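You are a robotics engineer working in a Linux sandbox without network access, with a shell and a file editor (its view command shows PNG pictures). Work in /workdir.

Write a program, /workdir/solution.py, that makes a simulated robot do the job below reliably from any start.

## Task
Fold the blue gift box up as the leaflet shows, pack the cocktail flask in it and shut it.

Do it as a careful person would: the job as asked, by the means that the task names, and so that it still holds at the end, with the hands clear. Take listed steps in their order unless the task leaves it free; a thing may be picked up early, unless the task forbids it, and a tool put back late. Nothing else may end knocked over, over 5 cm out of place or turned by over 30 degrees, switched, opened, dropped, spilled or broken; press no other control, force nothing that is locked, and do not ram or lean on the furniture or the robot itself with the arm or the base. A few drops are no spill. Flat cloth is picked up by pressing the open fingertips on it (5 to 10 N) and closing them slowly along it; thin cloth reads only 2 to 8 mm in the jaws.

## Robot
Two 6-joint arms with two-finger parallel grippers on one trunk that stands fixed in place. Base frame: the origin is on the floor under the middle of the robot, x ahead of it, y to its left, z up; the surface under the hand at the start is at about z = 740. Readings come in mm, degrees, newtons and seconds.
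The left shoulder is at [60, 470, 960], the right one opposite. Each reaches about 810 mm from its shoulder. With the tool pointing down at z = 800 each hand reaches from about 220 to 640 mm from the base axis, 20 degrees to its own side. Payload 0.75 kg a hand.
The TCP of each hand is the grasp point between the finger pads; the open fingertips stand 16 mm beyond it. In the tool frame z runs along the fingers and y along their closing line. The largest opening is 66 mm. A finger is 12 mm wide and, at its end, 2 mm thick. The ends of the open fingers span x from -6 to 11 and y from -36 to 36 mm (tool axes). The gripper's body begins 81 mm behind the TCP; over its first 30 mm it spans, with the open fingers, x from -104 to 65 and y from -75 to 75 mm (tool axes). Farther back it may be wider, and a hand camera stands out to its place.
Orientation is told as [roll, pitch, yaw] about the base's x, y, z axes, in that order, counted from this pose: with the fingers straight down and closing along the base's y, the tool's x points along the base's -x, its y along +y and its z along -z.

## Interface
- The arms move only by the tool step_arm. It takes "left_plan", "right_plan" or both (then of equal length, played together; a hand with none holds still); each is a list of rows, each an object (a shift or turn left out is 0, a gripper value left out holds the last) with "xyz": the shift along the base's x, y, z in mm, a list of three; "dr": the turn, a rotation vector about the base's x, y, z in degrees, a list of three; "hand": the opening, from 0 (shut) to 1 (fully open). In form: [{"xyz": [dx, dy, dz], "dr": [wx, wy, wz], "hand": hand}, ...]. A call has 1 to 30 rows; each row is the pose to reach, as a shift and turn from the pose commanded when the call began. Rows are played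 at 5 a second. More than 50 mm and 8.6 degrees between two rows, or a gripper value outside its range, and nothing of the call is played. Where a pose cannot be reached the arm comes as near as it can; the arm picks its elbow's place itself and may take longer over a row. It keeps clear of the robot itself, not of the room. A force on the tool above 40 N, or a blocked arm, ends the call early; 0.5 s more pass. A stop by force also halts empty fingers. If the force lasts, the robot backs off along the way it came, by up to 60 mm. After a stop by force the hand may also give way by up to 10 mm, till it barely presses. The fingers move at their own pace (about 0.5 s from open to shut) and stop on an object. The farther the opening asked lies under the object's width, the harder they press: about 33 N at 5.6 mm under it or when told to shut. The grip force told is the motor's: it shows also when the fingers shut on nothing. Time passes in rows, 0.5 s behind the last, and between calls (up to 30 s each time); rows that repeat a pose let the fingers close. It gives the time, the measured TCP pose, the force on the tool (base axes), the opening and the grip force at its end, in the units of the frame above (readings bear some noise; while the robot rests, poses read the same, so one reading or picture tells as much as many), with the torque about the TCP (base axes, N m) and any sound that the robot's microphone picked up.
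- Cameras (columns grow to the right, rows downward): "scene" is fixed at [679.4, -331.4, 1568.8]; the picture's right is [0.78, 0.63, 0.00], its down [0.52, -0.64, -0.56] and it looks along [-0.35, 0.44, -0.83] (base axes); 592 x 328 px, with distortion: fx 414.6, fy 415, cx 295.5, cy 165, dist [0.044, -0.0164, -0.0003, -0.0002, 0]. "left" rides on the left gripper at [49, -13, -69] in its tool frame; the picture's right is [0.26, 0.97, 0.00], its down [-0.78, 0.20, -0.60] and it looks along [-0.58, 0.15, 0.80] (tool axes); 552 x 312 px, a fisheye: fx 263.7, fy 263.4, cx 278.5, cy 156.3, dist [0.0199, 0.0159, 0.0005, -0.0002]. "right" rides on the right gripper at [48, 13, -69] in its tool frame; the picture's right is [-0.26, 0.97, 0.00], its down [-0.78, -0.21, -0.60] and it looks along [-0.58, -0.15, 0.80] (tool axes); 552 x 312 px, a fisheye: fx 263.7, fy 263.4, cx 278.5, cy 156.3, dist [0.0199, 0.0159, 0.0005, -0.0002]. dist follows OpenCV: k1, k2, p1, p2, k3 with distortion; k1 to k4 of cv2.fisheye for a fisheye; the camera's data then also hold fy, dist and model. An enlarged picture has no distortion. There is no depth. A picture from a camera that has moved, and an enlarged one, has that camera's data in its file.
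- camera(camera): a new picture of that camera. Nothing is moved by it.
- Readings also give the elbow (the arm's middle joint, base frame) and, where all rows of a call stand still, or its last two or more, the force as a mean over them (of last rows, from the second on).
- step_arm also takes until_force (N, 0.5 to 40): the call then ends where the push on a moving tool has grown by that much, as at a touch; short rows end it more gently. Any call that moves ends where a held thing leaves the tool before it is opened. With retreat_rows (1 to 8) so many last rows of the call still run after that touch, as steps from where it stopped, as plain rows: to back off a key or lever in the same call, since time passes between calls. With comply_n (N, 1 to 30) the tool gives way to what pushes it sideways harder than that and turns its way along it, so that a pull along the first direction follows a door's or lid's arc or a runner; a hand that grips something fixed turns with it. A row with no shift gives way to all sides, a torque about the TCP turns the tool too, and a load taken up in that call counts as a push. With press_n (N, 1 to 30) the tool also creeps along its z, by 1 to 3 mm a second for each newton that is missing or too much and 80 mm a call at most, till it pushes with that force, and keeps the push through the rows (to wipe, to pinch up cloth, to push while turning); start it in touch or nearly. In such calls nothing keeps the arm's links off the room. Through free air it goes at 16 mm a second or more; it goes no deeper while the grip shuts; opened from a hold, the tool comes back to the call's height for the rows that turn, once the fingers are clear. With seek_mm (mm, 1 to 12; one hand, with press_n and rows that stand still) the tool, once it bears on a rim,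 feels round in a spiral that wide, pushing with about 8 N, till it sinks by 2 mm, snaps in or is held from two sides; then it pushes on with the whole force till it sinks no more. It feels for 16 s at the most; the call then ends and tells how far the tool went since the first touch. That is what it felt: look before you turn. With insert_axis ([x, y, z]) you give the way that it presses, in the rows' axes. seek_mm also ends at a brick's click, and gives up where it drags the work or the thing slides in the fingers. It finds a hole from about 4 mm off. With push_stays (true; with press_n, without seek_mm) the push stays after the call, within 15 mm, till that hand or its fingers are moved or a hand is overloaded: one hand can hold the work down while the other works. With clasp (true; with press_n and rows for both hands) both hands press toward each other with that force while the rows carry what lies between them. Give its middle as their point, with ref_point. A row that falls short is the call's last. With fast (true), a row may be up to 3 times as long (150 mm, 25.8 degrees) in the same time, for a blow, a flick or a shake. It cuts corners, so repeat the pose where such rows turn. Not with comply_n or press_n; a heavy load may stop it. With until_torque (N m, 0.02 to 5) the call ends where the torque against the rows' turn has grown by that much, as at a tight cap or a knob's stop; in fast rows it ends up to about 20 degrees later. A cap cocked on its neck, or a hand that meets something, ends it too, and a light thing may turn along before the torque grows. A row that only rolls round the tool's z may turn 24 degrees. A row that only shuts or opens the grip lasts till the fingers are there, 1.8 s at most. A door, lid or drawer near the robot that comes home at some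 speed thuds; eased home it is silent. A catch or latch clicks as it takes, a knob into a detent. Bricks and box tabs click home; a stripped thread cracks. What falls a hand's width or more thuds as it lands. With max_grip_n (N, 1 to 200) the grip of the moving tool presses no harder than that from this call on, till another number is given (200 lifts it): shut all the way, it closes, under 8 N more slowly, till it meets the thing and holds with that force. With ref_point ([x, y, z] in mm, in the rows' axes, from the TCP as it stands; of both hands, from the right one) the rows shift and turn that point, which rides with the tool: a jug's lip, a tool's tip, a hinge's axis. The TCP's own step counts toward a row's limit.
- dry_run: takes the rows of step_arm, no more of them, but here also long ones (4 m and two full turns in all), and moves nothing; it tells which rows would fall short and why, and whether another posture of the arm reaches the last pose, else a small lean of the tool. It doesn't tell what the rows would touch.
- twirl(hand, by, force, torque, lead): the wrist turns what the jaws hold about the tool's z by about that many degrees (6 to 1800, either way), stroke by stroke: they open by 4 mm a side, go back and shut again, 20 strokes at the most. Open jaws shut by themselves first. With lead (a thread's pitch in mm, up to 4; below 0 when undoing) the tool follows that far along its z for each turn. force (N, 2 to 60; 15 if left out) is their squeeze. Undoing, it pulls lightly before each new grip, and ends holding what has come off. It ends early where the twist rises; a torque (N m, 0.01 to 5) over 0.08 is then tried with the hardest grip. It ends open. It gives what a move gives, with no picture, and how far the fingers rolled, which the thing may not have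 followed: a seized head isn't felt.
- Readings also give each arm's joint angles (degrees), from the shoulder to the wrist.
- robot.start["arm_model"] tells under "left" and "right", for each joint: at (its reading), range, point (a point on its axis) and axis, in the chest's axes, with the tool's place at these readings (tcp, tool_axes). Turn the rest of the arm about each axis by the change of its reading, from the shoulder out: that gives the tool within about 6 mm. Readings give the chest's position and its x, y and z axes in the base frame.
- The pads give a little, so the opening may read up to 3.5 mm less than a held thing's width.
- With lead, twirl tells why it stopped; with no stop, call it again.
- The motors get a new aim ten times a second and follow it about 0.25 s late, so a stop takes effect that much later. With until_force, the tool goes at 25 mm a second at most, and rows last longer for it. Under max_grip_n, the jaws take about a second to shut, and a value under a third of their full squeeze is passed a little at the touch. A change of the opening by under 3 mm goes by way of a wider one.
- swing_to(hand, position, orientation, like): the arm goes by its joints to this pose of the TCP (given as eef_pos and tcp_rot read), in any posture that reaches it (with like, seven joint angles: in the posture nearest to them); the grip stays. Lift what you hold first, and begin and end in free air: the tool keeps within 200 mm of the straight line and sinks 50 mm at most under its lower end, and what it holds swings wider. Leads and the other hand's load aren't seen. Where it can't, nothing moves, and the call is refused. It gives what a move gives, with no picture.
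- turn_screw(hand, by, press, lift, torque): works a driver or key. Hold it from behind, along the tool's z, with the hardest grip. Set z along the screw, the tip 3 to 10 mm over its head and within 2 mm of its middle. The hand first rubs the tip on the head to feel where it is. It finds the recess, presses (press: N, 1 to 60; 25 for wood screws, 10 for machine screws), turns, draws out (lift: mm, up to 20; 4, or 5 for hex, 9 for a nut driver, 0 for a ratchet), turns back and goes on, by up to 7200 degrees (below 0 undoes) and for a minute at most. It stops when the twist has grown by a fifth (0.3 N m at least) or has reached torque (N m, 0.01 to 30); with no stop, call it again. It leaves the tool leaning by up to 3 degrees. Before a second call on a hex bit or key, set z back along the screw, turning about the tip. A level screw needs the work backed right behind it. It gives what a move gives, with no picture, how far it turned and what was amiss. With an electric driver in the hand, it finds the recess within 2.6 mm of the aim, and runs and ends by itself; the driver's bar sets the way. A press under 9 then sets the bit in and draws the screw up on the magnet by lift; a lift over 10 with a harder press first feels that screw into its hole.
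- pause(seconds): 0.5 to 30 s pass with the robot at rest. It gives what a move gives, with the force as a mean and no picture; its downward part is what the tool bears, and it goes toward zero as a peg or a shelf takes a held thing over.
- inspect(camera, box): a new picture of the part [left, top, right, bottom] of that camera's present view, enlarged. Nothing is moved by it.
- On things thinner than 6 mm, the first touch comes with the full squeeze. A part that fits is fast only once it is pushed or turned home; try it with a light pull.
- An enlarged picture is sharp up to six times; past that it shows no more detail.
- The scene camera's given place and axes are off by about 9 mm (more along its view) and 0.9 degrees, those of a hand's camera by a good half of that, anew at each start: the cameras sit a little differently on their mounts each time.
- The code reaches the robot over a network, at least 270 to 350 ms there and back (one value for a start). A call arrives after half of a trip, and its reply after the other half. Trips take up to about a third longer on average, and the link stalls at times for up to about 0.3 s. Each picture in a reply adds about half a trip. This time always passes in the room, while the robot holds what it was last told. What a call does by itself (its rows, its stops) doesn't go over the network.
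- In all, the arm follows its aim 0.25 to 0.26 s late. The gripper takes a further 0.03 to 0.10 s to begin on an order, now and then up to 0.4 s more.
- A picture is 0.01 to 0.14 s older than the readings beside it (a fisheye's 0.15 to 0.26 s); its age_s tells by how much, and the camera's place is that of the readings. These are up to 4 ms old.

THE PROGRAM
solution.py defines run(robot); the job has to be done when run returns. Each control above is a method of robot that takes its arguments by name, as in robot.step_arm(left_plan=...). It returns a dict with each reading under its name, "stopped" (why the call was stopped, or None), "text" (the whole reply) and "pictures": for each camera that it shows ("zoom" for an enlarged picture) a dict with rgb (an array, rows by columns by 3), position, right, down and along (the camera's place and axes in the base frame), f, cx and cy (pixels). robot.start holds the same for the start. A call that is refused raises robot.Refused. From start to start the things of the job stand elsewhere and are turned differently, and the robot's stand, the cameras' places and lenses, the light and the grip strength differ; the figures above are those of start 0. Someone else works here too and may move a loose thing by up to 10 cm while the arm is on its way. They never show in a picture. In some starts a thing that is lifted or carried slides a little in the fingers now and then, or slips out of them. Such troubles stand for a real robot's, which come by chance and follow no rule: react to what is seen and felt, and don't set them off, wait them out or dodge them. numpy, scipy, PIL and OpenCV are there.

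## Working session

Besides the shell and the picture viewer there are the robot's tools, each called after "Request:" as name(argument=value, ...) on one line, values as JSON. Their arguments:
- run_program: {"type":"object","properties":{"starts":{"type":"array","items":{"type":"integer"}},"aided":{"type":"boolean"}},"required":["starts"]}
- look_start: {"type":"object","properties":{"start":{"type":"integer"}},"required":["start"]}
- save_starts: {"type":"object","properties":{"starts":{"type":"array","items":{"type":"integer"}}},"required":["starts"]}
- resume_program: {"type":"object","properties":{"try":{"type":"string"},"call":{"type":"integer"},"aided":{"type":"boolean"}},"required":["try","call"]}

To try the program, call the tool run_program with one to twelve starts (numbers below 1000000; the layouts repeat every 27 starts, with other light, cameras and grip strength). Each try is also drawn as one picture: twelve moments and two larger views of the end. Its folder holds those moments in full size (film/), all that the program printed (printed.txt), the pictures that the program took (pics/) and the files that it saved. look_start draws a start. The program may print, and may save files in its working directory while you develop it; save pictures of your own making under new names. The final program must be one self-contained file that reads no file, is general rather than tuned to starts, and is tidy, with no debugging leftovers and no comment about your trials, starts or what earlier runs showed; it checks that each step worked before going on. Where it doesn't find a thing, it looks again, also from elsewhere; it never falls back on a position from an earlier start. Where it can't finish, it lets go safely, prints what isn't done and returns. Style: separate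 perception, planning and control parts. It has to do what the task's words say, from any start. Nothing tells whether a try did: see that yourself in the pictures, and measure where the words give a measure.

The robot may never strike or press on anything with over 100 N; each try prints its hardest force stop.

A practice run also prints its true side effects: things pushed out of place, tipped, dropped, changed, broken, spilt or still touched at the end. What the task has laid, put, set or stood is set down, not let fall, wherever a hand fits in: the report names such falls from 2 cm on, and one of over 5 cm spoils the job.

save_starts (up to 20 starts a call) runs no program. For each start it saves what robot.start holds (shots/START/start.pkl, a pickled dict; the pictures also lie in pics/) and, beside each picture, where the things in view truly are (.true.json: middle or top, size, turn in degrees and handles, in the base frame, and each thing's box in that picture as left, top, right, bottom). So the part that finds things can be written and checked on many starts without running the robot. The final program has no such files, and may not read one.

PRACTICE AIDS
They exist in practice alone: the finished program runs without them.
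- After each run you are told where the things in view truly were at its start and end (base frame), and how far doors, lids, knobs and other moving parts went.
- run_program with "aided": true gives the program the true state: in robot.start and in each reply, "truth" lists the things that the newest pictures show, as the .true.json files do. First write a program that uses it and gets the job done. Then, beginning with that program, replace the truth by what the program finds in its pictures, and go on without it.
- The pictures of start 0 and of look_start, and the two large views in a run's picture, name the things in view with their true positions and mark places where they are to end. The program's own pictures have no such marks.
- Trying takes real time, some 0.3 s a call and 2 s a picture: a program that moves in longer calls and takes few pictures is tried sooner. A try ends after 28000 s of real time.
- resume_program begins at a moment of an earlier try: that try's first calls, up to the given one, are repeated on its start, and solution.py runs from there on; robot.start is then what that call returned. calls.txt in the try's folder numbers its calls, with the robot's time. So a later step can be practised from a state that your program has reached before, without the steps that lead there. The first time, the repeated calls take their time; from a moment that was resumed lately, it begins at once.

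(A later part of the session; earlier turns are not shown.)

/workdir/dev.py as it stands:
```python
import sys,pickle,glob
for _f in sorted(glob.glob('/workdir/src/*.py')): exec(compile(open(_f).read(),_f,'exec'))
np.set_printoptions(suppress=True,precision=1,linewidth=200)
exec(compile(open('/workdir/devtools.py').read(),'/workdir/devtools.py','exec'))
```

```bash
cd /workdir; wc -l src/*.py devtools.py dev.py solution.py; cat solution.py
```

```text
  158 src/a_geom.py
   85 src/b1_box.py
  130 src/b2_space.py
  242 src/c_ctrl.py
  567 src/e_job.py
   93 devtools.py
    4 dev.py
   12 solution.py
 1291 total
exec(open('/workdir/dev.py').read())
def locked(h): return {h+' outer wall':90,h+' wall top':85,h+' inner wall':95,h+' front ear':90,h+' back ear':90,'back wall':87,'front wall':87}
def run(robot):
    j=resume(robot,'064','packed');g=j.rig;P=(410,55,5)
    expect(j,P,{**locked(L),**locked(R)})
    j.take_side(L,Frame(*P));j.look()
    j.fold_wing(R);expect(j,None,{'right lid wing':88});save(g,'wingr')
    j.let_go(30);j.go(L,Way(j.box.frame(40,190,160),stance(j.box.frame,0,35,180)));j.look();j.take_side(R,Frame(*P));j.look();save(g,'swap')
    j.fold_wing(L);expect(j,None,{'left lid wing':88});save(g,'wingl')
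    j.let_go(30);j.go(R,Way(j.box.frame(-20,-240,130),stance(j.box.frame,0,-30,180)));j.look()
    j.fold_tuck(L);expect(j,None,{'tuck flap':56});save(g,'tuck')
    j.shut_lid(L);g.call('pause',seconds=10);j.note('end');zoom(g,j.box.frame(0,0,40),150)
```

```bash
cd /workdir; cat src/e_job.py
```

```text
# ----------------------------------------------------------------------------
# The job
# ----------------------------------------------------------------------------
def stance(frame, lean_x, lean_y, azimuth):
    """Tool axes for a hand leaning towards the box's X and Y, its camera side towards the azimuth."""
    z = -vec(np.tan(np.radians(lean_x)), np.tan(np.radians(lean_y)), 1)
    return frame.axes @ tool_axes(z, x=vec(cosd(azimuth), sind(azimuth), 0))


def clearance(hand, ways, things, bend=1, enough=10.0):
    """The least room (mm, or degrees of a joint) that the arm has along the waypoints."""
    q, room = posture(hand, ways[0].tip, ways[0].axes, bend), enough
    for way in ways:
        q = None if q is None else inverse(hand, way.tip, way.axes, q)
        if q is None or joint_room(q) < -3:
            return -99.0
        shape = Shape(hand, q, way.gap or 0)
        body = shape.points[(shape.points - shape.tip) @ shape.axes[:, 2] < -30]
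        room = min(room, body[:, 2].min() - TABLE_Z - 3, shape.distance_to_robot() - 10, shape.distance(things),
                   joint_room(q) + 3)
    return room


class Job:
    def __init__(self, robot):
        self.rig = Rig(robot)
        self.arms = self.rig.arms
        self.move = self.rig.move
        self.box = self.held = None

    def things(self):
        return self.box.points()

    def raised(self, box=None, without=()):
        points = (box or self.box).points([name for name in PANELS if name not in without])
        return points[points[:, 2] > TABLE_Z + 8]

    def best(self, hand, stances, tips, gap, things):
        """The first of the stances that leaves enough room at all these tips, or else the roomiest."""
        options = [stance(self.box.frame, *s) for s in stances]
        rooms = [clearance(hand, [Way(tip, axes, gap) for tip in tips], things) for axes in options]
        self.note("stance %s %s" % (stances[int(np.argmax(rooms))], np.round(rooms)))
        return options[int(np.argmax(rooms))]

    def go(self, hand, way, bend=1):
        self.rig.travel(hand, way, self.things(), bend, max_grip_n=200)

    def park(self, hand):
        self.go(hand, Way(vec(300, 290 * SIDE[hand], 930), tool_axes(-UP, x=vec(-1, 0, 0))))

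    def back_off(self, hand, distance=60.0, gap=None):
        tip, axes = self.arms[hand].goal
        self.move({hand: [Way(tip), Way(tip + 6 * UP), Way(tip + 6 * UP - distance * axes[:, 2], gap=gap)]})

    def press(self, hand, point, axes, gap, force):
        """Set the fingertips on the card and press."""
        self.go(hand, Way(point + 10 * UP - 60 * axes[:, 2], axes, gap))
        self.move({hand: Way(point + 11 * UP)}, free=[hand])
        self.move({hand: [Way(point + UP), Way(point + UP, push=-force * UP, rest=True, rows=2)]}, step=6)
        self.arms[hand].seat = self.arms[hand].tip

    def hold(self, hand, x, y, stances, force=18.0, later=None):
        point, things = self.box.frame(x, y, CARD), np.vstack([self.raised(), self.raised(later)])
        self.press(hand, point, self.best(hand, stances, [point], 0, things), 0, force)

    def carry_flask(self, hand, start, end):
        """Take the flask across its width and set it down elsewhere on the table."""
        def way(frame, lean, flip, z, gap, **more):
            return Way(frame(-10, 0, z), stance(frame, lean, 0, flip), gap, **more)

        def room(lean, flip, turned):
            goal = Frame(*end.origin[:2], end.heading + turned)
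            return min(clearance(hand, [way(f, lean, flip, z, 66) for z in (5, 70)], self.raised(), enough=25)
                       for f in (start, goal)) - abs(lean) / 10

        lean, flip, turned = max(product((0, -15, 15, -30, 30), (0, 180), (0, 180)), key=lambda o: room(*o))
        end = Frame(*end.origin[:2], end.heading + turned)
        self.go(hand, way(start, lean, flip, 70, MAX_GAP))
        self.move({hand: way(start, lean, flip, 30, MAX_GAP)}, free=[hand])
        self.move({hand: [way(start, lean, flip, 7, MAX_GAP), way(start, lean, flip, 7, 0, rows=4)]})
        self.note("flask gripped", hand)
        self.move({hand: way(start, lean, flip, 80, 0)})
        self.go(hand, way(end, lean, flip, 80, None))
        self.move({hand: [way(end, lean, flip, 20, 0), way(end, lean, flip, 6, 0, rows=3)]})
        self.move({hand: [way(end, lean, flip, 6, MAX_GAP, rows=3), way(end, lean, flip, 70, MAX_GAP)]})

    def slide(self, hand, target, spot, stances, gap=MAX_GAP):
        """Press two fingertips on the card and take the box along to a new place."""
        start = self.box.frame.params()
        frames = [Frame(*p) for p in np.linspace(start, target.params(), int(abs(target.heading - start[2]) / 8) + 2)]
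        ends = [(f, self.raised(self.box.changed(frame=f))) for f in (frames[0], frames[-1])]
        best = max(stances, key=lambda s: min(clearance(hand, [Way(f(*spot, CARD), stance(f, *s), gap)], things)
                                              for f, things in ends))
        self.press(hand, frames[0](*spot, CARD), stance(frames[0], *best), gap, 10)
        self.move({hand: [Way(f(*spot, CARD + 1), stance(f, *best), push=-10 * UP) for f in frames[1:]]}, step=15)
        self.note("slid", hand)
        self.rig.insist(hand, *self.arms[hand].goal, push=-8 * UP, most=14)
        self.note("insisted", hand)
        self.move({hand: Way(*self.arms[hand].pose, push=-3 * UP, rest=True, rows=3)})
        self.note("eased", hand)
        self.back_off(hand)

    def pinch(self, hand, name, x, roll, squeeze=9.0, tilt=38.0, bend=1, force=24.0, spare=4.0):
        """Lift a flat flap: one finger presses before its crease, the other takes its edge up."""
        arm, panel, frame = self.arms[hand], PANELS[name], self.box.frame
        hinge, out = frame(x, panel.hinge[1], 0), frame.dir(panel.outward)
        length = 54.5 if name.endswith("wall top") else panel.length

        def way(lean, along, z, span=MAX_GAP, force=0.0, **more):
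            axes = tool_axes(-out * sind(lean) - UP * cosd(lean), y=out * roll)
            inner = hinge + along * out + z * UP
            return Way(inner + axes[:, 1] * roll * span / 2, axes, push=-force * UP, at=inner, **more)

        def pressed():
            return (arm.tip - arm.pose[1][:, 1] * roll * arm.gap / 2 - hinge) @ out

        inner = length + spare - MAX_GAP
        self.go(hand, way(3, inner, 66, gap=MAX_GAP), bend)
        self.move({hand: way(3, inner, 22)}, free=[hand])
        self.move({hand: way(3, inner, 7)}, free=[hand])
        self.move({hand: [way(2.3, inner, 4), way(2, inner, 2.5, rest=True),
                          way(2, inner, 2.5, force=force, rest=True, rows=3)]}, step=4)
        self.note("down %.1f" % pressed(), hand)
        self.move({hand: way(2, inner + 1, 2.5, 63, force, gap=40, rest=True, rows=5)}, max_grip_n=squeeze)
        self.note("shut %.1f %.0f" % (pressed(), self.rig.reply[hand + "_finger_force"]), hand)
        inner = pressed()
        for lean in (3, 10, 18, 28, 40, tilt):
            self.move({hand: way(-lean, inner, 3, arm.gap - 0.5, force * (1 - lean / 150))}, swivel=2.5)
            self.note("tilt %d %.1f" % (lean, pressed()), hand)
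            if arm.gap < 41 or lean >= tilt:
                break
        span = arm.gap
        self.move({hand: [way(-lean, inner, 5, span, gap=span + 3.5, rows=2), way(-lean, inner, 14, span, gap=MAX_GAP),
                          way(-lean / 2, inner, 70, span)]}, max_grip_n=200)
        self.note("let go")

    def fold_wall(self, wall, holds, seconds=15):
        """Raise the wall by its left ear and hold it far beyond the right angle, since the crease springs back."""
        box, name = self.box, wall + " wall"

        def left(first, last, force):
            return [ear_grip(box, wall, a, push=-force * UP) for a in np.linspace(first, last, abs(last - first) // 6 + 2)[1:]]

        self.hold("right", -15 if wall == "back" else 0, -35, holds, 25, box.changed({name: 85}))
        self.run("left", grip_ear_plan(box, wall), 1 if wall == "back" else -1)
        self.move({"left": left(0, 72, 0)})
        self.note("raised", "left")
        self.back_off("right", 110)
        self.box = box.changed({name: 72})
        self.clear_of_sweep("right", wall)
        self.move({"left": left(72, 120, 3) + left(120, 142, 4)})
        self.note("over", "left")
        self.rig.call("pause", seconds=seconds)
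        self.move({"left": left(138, 110, 3)})
        self.note("back", "left")
        self.move({"left": [ear_grip(box, wall, 110, gap=30, rows=2), ear_grip(box, wall, 110, back=60)]})
        self.note("off")

    def take_front_wall(self, hand, target, tip):
        """Grip the front wall from above; the box then goes where the hand goes."""
        angle = self.box.angles["front wall"]
        things = self.raised(without=["front wall"])
        options = list(product((20, 26, 14, 34), (90, -90)))
        plans = [[("start", [front_grip(self.box.frame, hand, angle, *s, back=55, gap=34)]),
                  ("near", [front_grip(self.box.frame, hand, angle, *s)])] for s in options]
        rooms = [min(plan_room(hand, plan, things, 6),
                     clearance(hand, [plan[1][1][0]] + [front_grip(target, hand, a, s[0] + more, s[1])
                                                        for a, more in ((76, 0), (76, tip), (93, 0))], [], enough=12) - 6)
                 for s, plan in zip(options, plans)]
        self.note("take %s" % np.round(rooms))
        self.run(hand, plans[int(np.argmax(rooms))])
        self.rig.grip(hand, 0)
        self.note("taken", hand)
        self.attach(hand)
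        self.tilt_front_wall(76)
        self.carry_box(target)

    def holding(self, frame=None, lift=0.0, **more):
        hand, tip, axes = self.held
        frame = frame or self.box.frame
        return Way(frame(tip) + lift * UP, frame.axes @ axes, **more)

    def bear_down(self, force=20.0):
        self.move({self.held[0]: self.holding(push=-force * UP, rest=True, rows=3)})

    def tilt_front_wall(self, angle):
        hand, tip, axes = self.held
        hinge, turned = PANELS["front wall"].hinge, turn((0, angle - self.box.angles["front wall"], 0))
        self.held = hand, hinge + turned @ (tip - hinge), turned @ axes
        self.box = self.box.changed({"front wall": angle})
        self.move({hand: self.holding(push=-14 * UP, rows=3)})

    def carry_box(self, target):
        hand = self.held[0]
        self.move({hand: [self.holding(lift=3), self.holding(target, lift=3)]}, step=15, swivel=4)
        self.move({hand: self.holding(target, rows=2)})
        self.box = self.box.changed(frame=target)
        self.bear_down()
        self.note("carried", hand)

    def tip_box(self, side, angle):
        """Raise this side of the box a little, about the edge that stays on the table."""
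        hand, tip, axes = self.held
        frame, edge = self.box.frame, vec(0, -SIDE[side] * (194 if side == "left" else 90), 0)
        turned = turn((SIDE[side] * angle, 0, 0))
        return Way(frame(edge + turned @ (tip - edge)), frame.axes @ turned @ axes, rows=3)

    def let_go(self, gap=34.0):
        hand = self.held[0]
        self.move({hand: Way(*self.arms[hand].pose, push=-2 * UP, rest=True, rows=2)})
        self.rig.grip(hand, gap, 2)
        self.back_off(hand, 70)
        self.held = None

    def clear_of_sweep(self, hand, wall):
        self.go(hand, Way(self.box.frame(10, -215, 110), stance(self.box.frame, 0, -25, 180)))

    def fold_ear(self, hand, wall, stances, peak=134.0):
        """Push an ear in with the fingertips, low and far from its crease, well past the right angle."""
        name = "%s %s ear" % (hand, wall)
        plans = [ear_plan(self.box, hand, wall, stance(self.box.frame, *s), peak) for s in stances]
        rooms = [plan_room(hand, plan, self.raised(without=[name])) for plan in plans]
        self.note("ear %s" % np.round(rooms))
        self.run(hand, plans[int(np.argmax(rooms))])

    def run(self, hand, plan, bend=1, go=True):
        if go:
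            self.go(hand, plan[0][1][0], bend)
        for name, ways in plan[go:]:
            if isinstance(ways, list):
                done = self.move({hand: ways}, step=12, free=[hand] * (name == "near"))
                if not done and "held thing" in str(self.rig.reply["stopped"]):
                    self.note("again", hand)
                    done = self.move({hand: ways[-1]}, step=12)
            else:
                done = self.rig.grip(hand, ways)
            self.note(name, hand)
            if not done and "force" in str(self.rig.reply["stopped"]):
                raise Trouble("the %s hand met something" % hand)

    def side_plan(self, maker, hand):
        things = self.raised(self.box.changed({"back wall": 92}),
                             without=[name for name in PANELS if name.startswith(hand) and "wing" not in name])
        plans = [maker(SideFlap(self.box, hand, *option)) for option in ((-15, -20, 180), (-10, -24, 180), (-8, -12, 0), (-5, -18, 0))]
        rooms = [plan_room(hand, plan, things, 8) for plan in plans]
        self.note("side %s" % np.round(rooms))
        return plans[int(np.argmax(rooms))]

    def raise_side(self, hand):
        """Tip the box so that a finger gets under the side flap, raise the flap and crease it over the ears."""
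        holder, plan = self.held[0], self.side_plan(SideFlap.raising, hand)
        self.go(hand, plan[0][1][0])
        self.move({holder: [self.holding(rows=2), self.tip_box(hand, 7 if hand == "left" else 10)]})
        self.note("tipped", holder)
        self.run(hand, plan[1:3], go=False)
        self.move({holder: [self.holding(rows=4), self.holding(push=-18 * UP, rows=2)], hand: plan[3][1]})
        self.note("lifted", hand)
        self.run(hand, plan[4:], go=False)

    def roll_side(self, hand, first):
        """Curl the raised flap over the ears and squeeze it."""
        plan = self.side_plan(SideFlap.rolling, hand)
        self.run(hand, plan[:2])
        if first:
            self.tilt_front_wall(93)
            self.let_go()
            self.draw_back_wall(OTHER[hand])
        self.run(hand, plan[2:], go=False)
        self.rig.grip(hand, 0)
        self.note("shut", hand)
        return Way(self.box.frame(self.box.frame.local(self.arms[hand].tip)[0], SIDE[hand] * 85, 16), plan[-1][1][-1].axes)

    def seat_tab(self, hand, way, rocks):
        """Rock the squeezed double wall downward until the tab clicks into its slot."""
        frame, clicks = self.box.frame, self.rig.clicks
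        for force, lean in rocks:
            if self.rig.clicks > clicks:
                break
            self.move({hand: Way(way.tip, turn(frame.dir(SIDE[hand] * lean, 0, 0)) @ way.axes, push=-force * UP, rows=3)})
            self.note("rock %d %d" % (force, lean), hand)
        self.move({hand: Way(way.tip, way.axes, push=-12 * UP, rest=True, rows=2)})
        return self.rig.clicks > clicks

    def choose(self, hand, plans, things, enough=8.0, bends=(1,)):
< truncated lines 285-300 >
...the hand leaning away from the lid."""
        things = self.raised(without=[name for name in PANELS if "lid" not in name and "tuck" not in name])
        options = [(pick_plan(flask, lean, flip), pack_plan(self.box, lean, flip, heading))
                   for lean, heading in ((-20, 90), (20, -90), (-30, 90), (30, -90)) for flip in (0, 180)]
        other = self.arms[OTHER[hand]].shape.points
        rooms = [min(plan_room(hand, pick, self.raised(), 12), plan_room(hand, pack, other, 12),
                     plan_room(hand, pack[:1], things, 12)) for pick, pack in options]
        self.note("flask %s" % np.round(rooms))
        pick, pack = options[int(np.argmax(rooms))]
        self.run(hand, pick)
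        self.run(hand, pack)

    def fold_wing(self, hand, peak=158.0):
        """Push a wing of the lid round with the fingertips, well past the right angle."""
        arm, wings = self.arms[hand], [Wing(self.box, hand, *option) for option in product((46, 40, 52), (180, 0))]
        plans = [wing.plan(peak) for wing in wings]
        plan, _ = self.choose(hand, plans, self.raised(without=[hand + " lid wing"]), enough=2)
        wing, force = wings[[p is plan for p in plans].index(True)], 2.0
        self.run(hand, plan[:2])
        for angle in np.linspace(12, peak, 8):
            way, normal = wing.on(angle, force), wing.normal(angle)
            self.run(hand, [("wing %d %.1f" % (angle, force), [way])], go=False)
            force = np.clip(force + 0.8 * (way.tip - arm.tip) @ normal * arm.stiffness(normal), 1.5, 6.0 if angle < 110 else 3.5)
        self.run(hand, plan[3:], go=False)

    def fold_tuck(self, hand):
        plans = [tuck_plan(self.box, hand, slant, -1) for slant in (18, 24, 12, 30)]
        self.run(hand, *self.choose(hand, plans, self.raised(without=["tuck flap", "lid"])))

    def take_side(self, hand, target):
        """Grip a finished side wall from above and put the box in its place."""
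        things = self.raised(without=[name for name in PANELS if name.startswith(hand) and "wing" not in name])
        plans = [side_grip_plan(self.box, hand, *option) for option in product((-25, -31, -19), (180, 0))]
        self.run(hand, *self.choose(hand, plans, things))
        self.attach(hand)
        self.carry_box(target)

    def shut_lid(self, hand):
        plans = [lid_plan(self.box, hand, slant, 1) for slant in (15, 20, 10, 25)]
        things = self.raised(without=[name for name in PANELS if "lid" in name or "tuck" in name or "front" in name])
        self.run(hand, *self.choose(hand, plans, things))

    def attach(self, hand):
        self.held = hand, self.box.frame.local(self.arms[hand].tip), self.box.frame.axes.T @ self.arms[hand].pose[1]


def plan_room(hand, plan, things, enough=10.0, bend=1):
    return clearance(hand, [way for _, ways in plan if isinstance(ways, list) for way in ways], things, bend, enough)


EAR_GRIP = 18.0
WALL_TURNS = (0, 20, 40, 60, 80, 90, 100, 110, 120, 130, 140, 170)
EAR_TURNS = {"back": (55, 39, 29, 17, 4, -10, -28, -45, -58, -66, -72, -74),
             "front": (50, 40, 30, 22, 10, 0, -12, -25, -26, -28, -32, -36)}


def ear_grip(box, wall, angle, reach=EAR_GRIP, back=0.0, below=0.0, **more):
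    """The left hand's pose on the left ear of a wall that is folded by this angle."""
    ear, sx = "left %s ear" % wall, 1 if wall == "back" else -1
    axes, origin = box.changed({wall + " wall": angle, ear: np.interp(angle, WALL_TURNS, EAR_TURNS[wall])}).placement(ear)
    z = -vec(sx * sind(30), cosd(30), 0)
    tip = vec(sx * 84.5, 85 + reach, CARD / 2 - below) - back * z
    return Way(axes @ tip + origin, axes @ tool_axes(z, y=-sx * UP), **more)


def grip_ear_plan(box, wall):
    return [("start", [ear_grip(box, wall, 0, back=45, below=5, gap=50 if wall == "back" else 45)]),
            ("near", [ear_grip(box, wall, 0, back=32, below=5)]), ("near", [ear_grip(box, wall, 0, back=24, below=4)]),
            ("in", [ear_grip(box, wall, 0, back=9, below=3)]),
            ("gripped", [ear_grip(box, wall, 0, back=4, gap=16, rows=2), ear_grip(box, wall, 0, gap=0, rows=4)])]


def ear_plan(box, hand, wall, axes, peak):
    s, inward, frame = SIDE[hand], 1 if wall == "front" else -1, box.frame
    slant = 16 * cosd(box.angles[wall + " wall"])

    def way(x, y, z=17.0, **more):
        return Way(frame(inward * (x - slant - 51.5), s * (85 + y), z), axes, 0, **more)

    def on_ear(angle, **more):
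        c, n = cosd(angle), sind(angle)
        push = (1.2 + angle / 120) * frame.dir(inward * c, -s * n, -0.6 * (angle > 60))
        return way(34 * n - 5 * c, 34 * c + 5 * n, push=push, **more)

    behind = min(box.angles["%s %s ear" % (hand, wall)], 0)
    start, end = way(-22 + 44 * sind(behind), 35 * cosd(behind)), way(30, 28)
    return [("start", [Way(start.tip - 45 * axes[:, 2], axes, 0)]), ("near", [start]),
            ("half", [way(-6 + 34 * sind(behind), 34 * cosd(behind)), way(-6, 36), way(8, 37)] + [on_ear(a) for a in (40, 55, 70)]),
            ("in", [on_ear(a) for a in np.linspace(80, peak, 7)]),
            ("held", [on_ear(peak, rest=True, rows=20)]),
            ("off", [on_ear(a) for a in (peak - 20, 100)] + [end, Way(end.tip - 45 * axes[:, 2], axes, 0)])]


def front_grip(frame, hand, angle, lean, azimuth, back=0.0, **more):
    """The pose of a hand that holds the front wall, which stands at this angle, on its own side."""
    axes = frame.axes @ turn((0, angle - 90, 0)) @ stance(Frame(0, 0, 0), 0, SIDE[hand] * lean, azimuth)
    tip = Box(frame, {"front wall": angle}).place("front wall", (-79.5, SIDE[hand] * 45, CARD / 2))
    return Way(tip - back * axes[:, 2], axes, **more)


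def panel_grip(box, name, x, y, slant, flip, back=0.0, **more):
    """A grip across a panel at (x, y) of the flat blank, the hand coming from the lid's end and from that side."""
    axes, origin = box.placement(name)
    z = -vec(cosd(slant), np.sign(y) * sind(slant), 0)
    return Way(axes @ (vec(x, y, CARD / 2) - back * z) + origin, axes @ tool_axes(z, y=flip * UP), **more)


def draw_plan(box, hand, slant, flip):
    def way(angle, **more):
        return panel_grip(box.changed({"back wall": angle}), "lid", 170, SIDE[hand] * 80, slant, flip, **more)

    now = box.angles["back wall"]
    return [("start", [way(now, back=70, gap=40)]), ("near", [way(now)]), ("gripped", 0),
            ("drawn", [way(86, rows=3), way(93, push=-3 * UP, rows=2), way(92, push=-10 * UP, rows=3)])]


def side_grip_plan(box, hand, lean, azimuth):
    tip, axes = box.frame(-12, SIDE[hand] * 85, 29), stance(box.frame, lean, 0, azimuth)
    return [("start", [Way(tip - 65 * axes[:, 2], axes, 30)]), ("near", [Way(tip, axes, 30)]), ("gripped", 0)]


FLASK_GRIP = -10.0


def pick_plan(flask, lean, flip):
    def way(z, gap=None):
        return Way(flask(FLASK_GRIP, 0, z), stance(flask, lean, 0, flip), gap)

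    return [("start", [way(70, MAX_GAP)]), ("near", [way(30)]), ("down", [way(8)]), ("gripped", 0), ("up", [way(90)])]


def pack_plan(box, lean, flip, heading):
    level = stance(Frame(0, 0, heading), lean, 0, flip)

    def way(x, z, tilt, **more):
        return Way(box.frame(x, FLASK_GRIP * sind(heading), z), box.frame.axes @ turn((0, -tilt, 0)) @ level, **more)

    return [("start", [way(-25, 95, 18)]), ("near", [way(-10, 72, 18)]), ("in", [way(-2, 50, 16), way(2, 34, 13)]),
            ("down", [way(4, 17, 10, rows=3)]), ("free", 59),
            ("out", [way(3, 34, 12), way(0, 52, 16), way(-10, 72, 18), way(-35, 110, 18)])]


class Wing:
    """The ways of a hand that pushes a wing of the lid round."""

    def __init__(self, box, hand, lean, azimuth):
        self.frame, self.side, self.lean, self.azimuth = box.frame, SIDE[hand], lean, azimuth
        self.now, upright = (box.frame.local(b.place("lid", (148, self.side * 77.3, CARD / 2)))
                             for b in (box, box.changed({"back wall": 91, "lid": 2})))
        self.hinge = (self.now + upright) / 2

    def way(self, x, y, angle, back=0.0, **more):
        axes = stance(self.frame, np.interp(angle, (0, 150), (6, -32)), self.side * self.lean, self.azimuth)
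        return Way(self.frame(self.hinge + vec(-x, self.side * y, 0)) - back * axes[:, 2], axes, 0, **more)

    def normal(self, angle):
        return self.frame.dir(-cosd(angle), -self.side * sind(angle), 0)

    def on(self, angle, force, **more):
        c, n = cosd(angle), sind(angle)
        return self.way(29 * n - 5 * c + 4 * min(c, 0), 29 * c + 5 * n, angle, push=force * self.normal(angle), **more)

    def plan(self, peak):
        behind = self.hinge[0] - self.now[0] - 20
        return [("start", [self.way(behind, 29, 0, back=45)]), ("near", [self.way(behind, 29, 0)]),
                ("round", [self.on(a, 3) for a in np.linspace(12, peak, 8)]),
                ("held", [self.on(peak, 2.5, rest=True, rows=20)]),
                ("off", [self.on(a, 1) for a in (peak - 20, 110)] + [self.way(30, 22, 90), self.way(30, 22, 90, back=45)])]


def tuck_plan(box, hand, slant, flip, peak=108.0):
    def way(state, **more):
        return panel_grip(state, "tuck flap", 216, SIDE[hand] * 12, slant, flip, **more)

    def folded(tuck, force, **more):
        return way(box.changed({"back wall": 91, "lid": -1 - tuck / 15, "tuck flap": tuck}), push=-force * UP, **more)

    return [("start", [way(box, back=80, gap=44)]), ("near", [way(box)]), ("gripped", 0),
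            ("half", [way(box, push=-5 * UP, rows=2)] + [folded(a, 9) for a in (0, 15, 30, 45, 60)]),
            ("folded", [folded(a, 9) for a in np.linspace(72, peak, 4)] + [folded(peak, 9, rows=8)]),
            ("back", [folded(90, 9), folded(72, 5), folded(56, 0)]), ("free", 26), ("off", [folded(56, 0, back=60)])]


def lid_plan(box, hand, slant, flip):
    """One finger shuts the lid while the other, round the corner, holds the tuck flap in."""
    s, frame = SIDE[hand], box.frame

    def corner(lid, tuck):
        state = box.changed({"back wall": 91, "lid": lid - 1, "tuck flap": tuck})
        return state.place("lid", (177, 0, -0.5)), state.place("tuck flap", (228, 0, -0.5))

    def way(lid, tuck, lean, span, finger, back=0.0, **more):
        """The upper (0) or the lower (1) fingertip touches."""
        axes = frame.axes @ turn((0, lean, 0)) @ tool_axes(-vec(0, s * sind(slant), cosd(slant)), y=vec(flip, 0, 0))
        across = frame.dir(-cosd(lean), 0, sind(lean)) * (0.5 - finger)
        corner_of_tip = 5.5 * sind(slant) * frame.dir(sind(lean), 0, cosd(lean))
        return Way(corner(lid, tuck)[finger] + across * span + corner_of_tip - back * axes[:, 2], axes, **more)

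    def squeezed(lid, tuck, **more):
        upper, lower = (frame.local(p) for p in corner(lid, tuck))
        return way(lid, tuck, np.degrees(np.arctan2(lower[2] - upper[2], upper[0] - lower[0])), span(tuck), 0, **more)

    def span(tuck):
        return np.linalg.norm(np.subtract(*corner(0, tuck)))

    now, rest, down = box.angles["lid"] + 1.5 * (box.angles["back wall"] - 91), box.angles["tuck flap"], -2 * UP
    plan = [("start", [way(now, rest, 8, 52, 1, back=50, gap=52)]), ("near", [way(now, rest, 8, 52, 1, back=8)]),
            ("leaning", [way(a, b, 8, 52, 1, push=down) for a, b in ((now, rest + 6), (12, 66), (24, 68))]),
            ("leaning", [way(33, 70, 8, 52, 1, push=down), squeezed(40, 72, push=down)])]
    for lid, tuck in ((44, 86), (48, 102), (52, 120)):
        plan += [("squeeze", span(tuck)), ("follow", [squeezed(lid, tuck, push=down, rows=2)])]
    return plan + [
        ("entering", [squeezed(a, 120, push=down) for a in (58, 63)]),
        ("entered", [squeezed(a, 120, push=down) for a in (67, 71)]),
        ("loose", [way(72, 0, -20, 56, 0, gap=56, push=down, rows=2)]),
        ("shut", [way(a, 0, lean, 56, 0, push=force * down, rows=2) for a, lean, force in ((75, -3, 1), (82, 8, 2), (90, 12, 5))]),
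        ("held", [way(90, 0, 12, 56, 0, push=5 * down, rest=True, rows=28)]),
        ("off", [way(86, 0, 12, 56, 0, rows=3), way(86, 0, 12, 56, 0, back=70)])]


class SideFlap:
    """The ways of a hand that works on a side flap."""

    def __init__(self, box, hand, x, lean_x, azimuth):
        self.box, self.hand, self.x, self.lean_x, self.azimuth = box, hand, x, lean_x, azimuth

    def on(self, rise, bend, curl, reach):
        """A point on the inner wall's outer face, for given angles of the flap's three creases."""
        names = [self.hand + " " + part for part in ("outer wall", "wall top", "inner wall")]
        box = self.box.changed(dict(zip(names, (rise, bend, curl))))
        return box.place(names[2], (self.x, SIDE[self.hand] * (146.1 + reach), -0.5))

    def at(self, y, z):
        return self.box.frame(self.x, SIDE[self.hand] * y, z)

    def way(self, point, lean, span, finger, push=(0, 0), **more):
        """The outer (1) or the inner (-1) fingertip is at the point."""
        s, frame = SIDE[self.hand], self.box.frame
        axes = frame.axes @ turn((-s * lean, 0, 0)) @ stance(Frame(0, 0, 0), self.lean_x * (1 - lean / 80), 0, self.azimuth)
        across = axes[:, 1] * np.sign(axes[:, 1] @ frame.dir(0, s, 0))
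        return Way(point - finger * across * span / 2, axes, span, frame.dir(0, s * push[0], push[1]), **more)

    def raising(self):
        way, on, at = self.way, self.on, self.at
        return [("start", [way(at(235, 60), 52, 66, 1)]),
                ("near", [way(at(212, 12), 52, 66, 1)]),
                ("under", [way(at(168, 10), 52, 66, 1)]),
                ("lift", [way(on(a, 2, 2, 22), 52, 66, 1, rows=3) for a in (10, 18)]),
                ("half", [way(on(a, 3, 3, 24), 50, 66, 1, (-1, 1)) for a in (28, 38, 50)]),
                ("up", [way(on(a, 5, 4, 26), 46, 66, 1, (-2, 0)) for a in (64, 78, 90)]),
                ("curl", [way(on(91, b, 10, 26), 44, 66, 1, (-5, -1)) for b in (15, 28, 42)]),
                ("curl", [way(on(91, 56, c, 25), 40, 66, 1, (-3, -3)) for c in (14, 30, 45)]),
                ("wait", [way(on(91, 56, 45, 25), 40, 66, 1, (-2, -3), rest=True, rows=8)]),
                ("loose", [way(on(*a, 26), 46, 66, 1) for a in ((85, 40, 28), (65, 28, 20), (40, 22, 14))]),
                ("away", [way(at(190, 90), 48, 66, 1)])]

    def rolling(self):
        way, on, at = self.way, self.on, self.at
        return [("start", [way(at(185, 90), 40, 26, -1)]),
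                ("near", [way(at(160, 50), 38, 26, -1)]),
                ("up again", [way(on(a, b, c, 10), 36, 26, -1, (-2, 0))
                              for a, b, c in ((40, 28, 22), (55, 30, 24), (70, 32, 26), (82, 34, 28), (91, 36, 30))]),
                ("bend", [way(on(91, 52, 34, 11), 26, 26, -1, (-3, -7))]),
                ("bend", [way(on(90, 70, 36, 12), 16, 26, -1, (-2, -9))]),
                ("bend", [way(on(90, 86, 38, 16), 8, 26, -1, (-1, -7))]),
                ("down", [way(at(91, 38), 3, 26, 1, (0, -5), rows=2)]),
                ("down", [way(at(91, 27), 0, 26, 1, (0, -3), rows=2)]),
                ("low", [way(at(92, 16), 0, 26, 1, rows=3)])]
```

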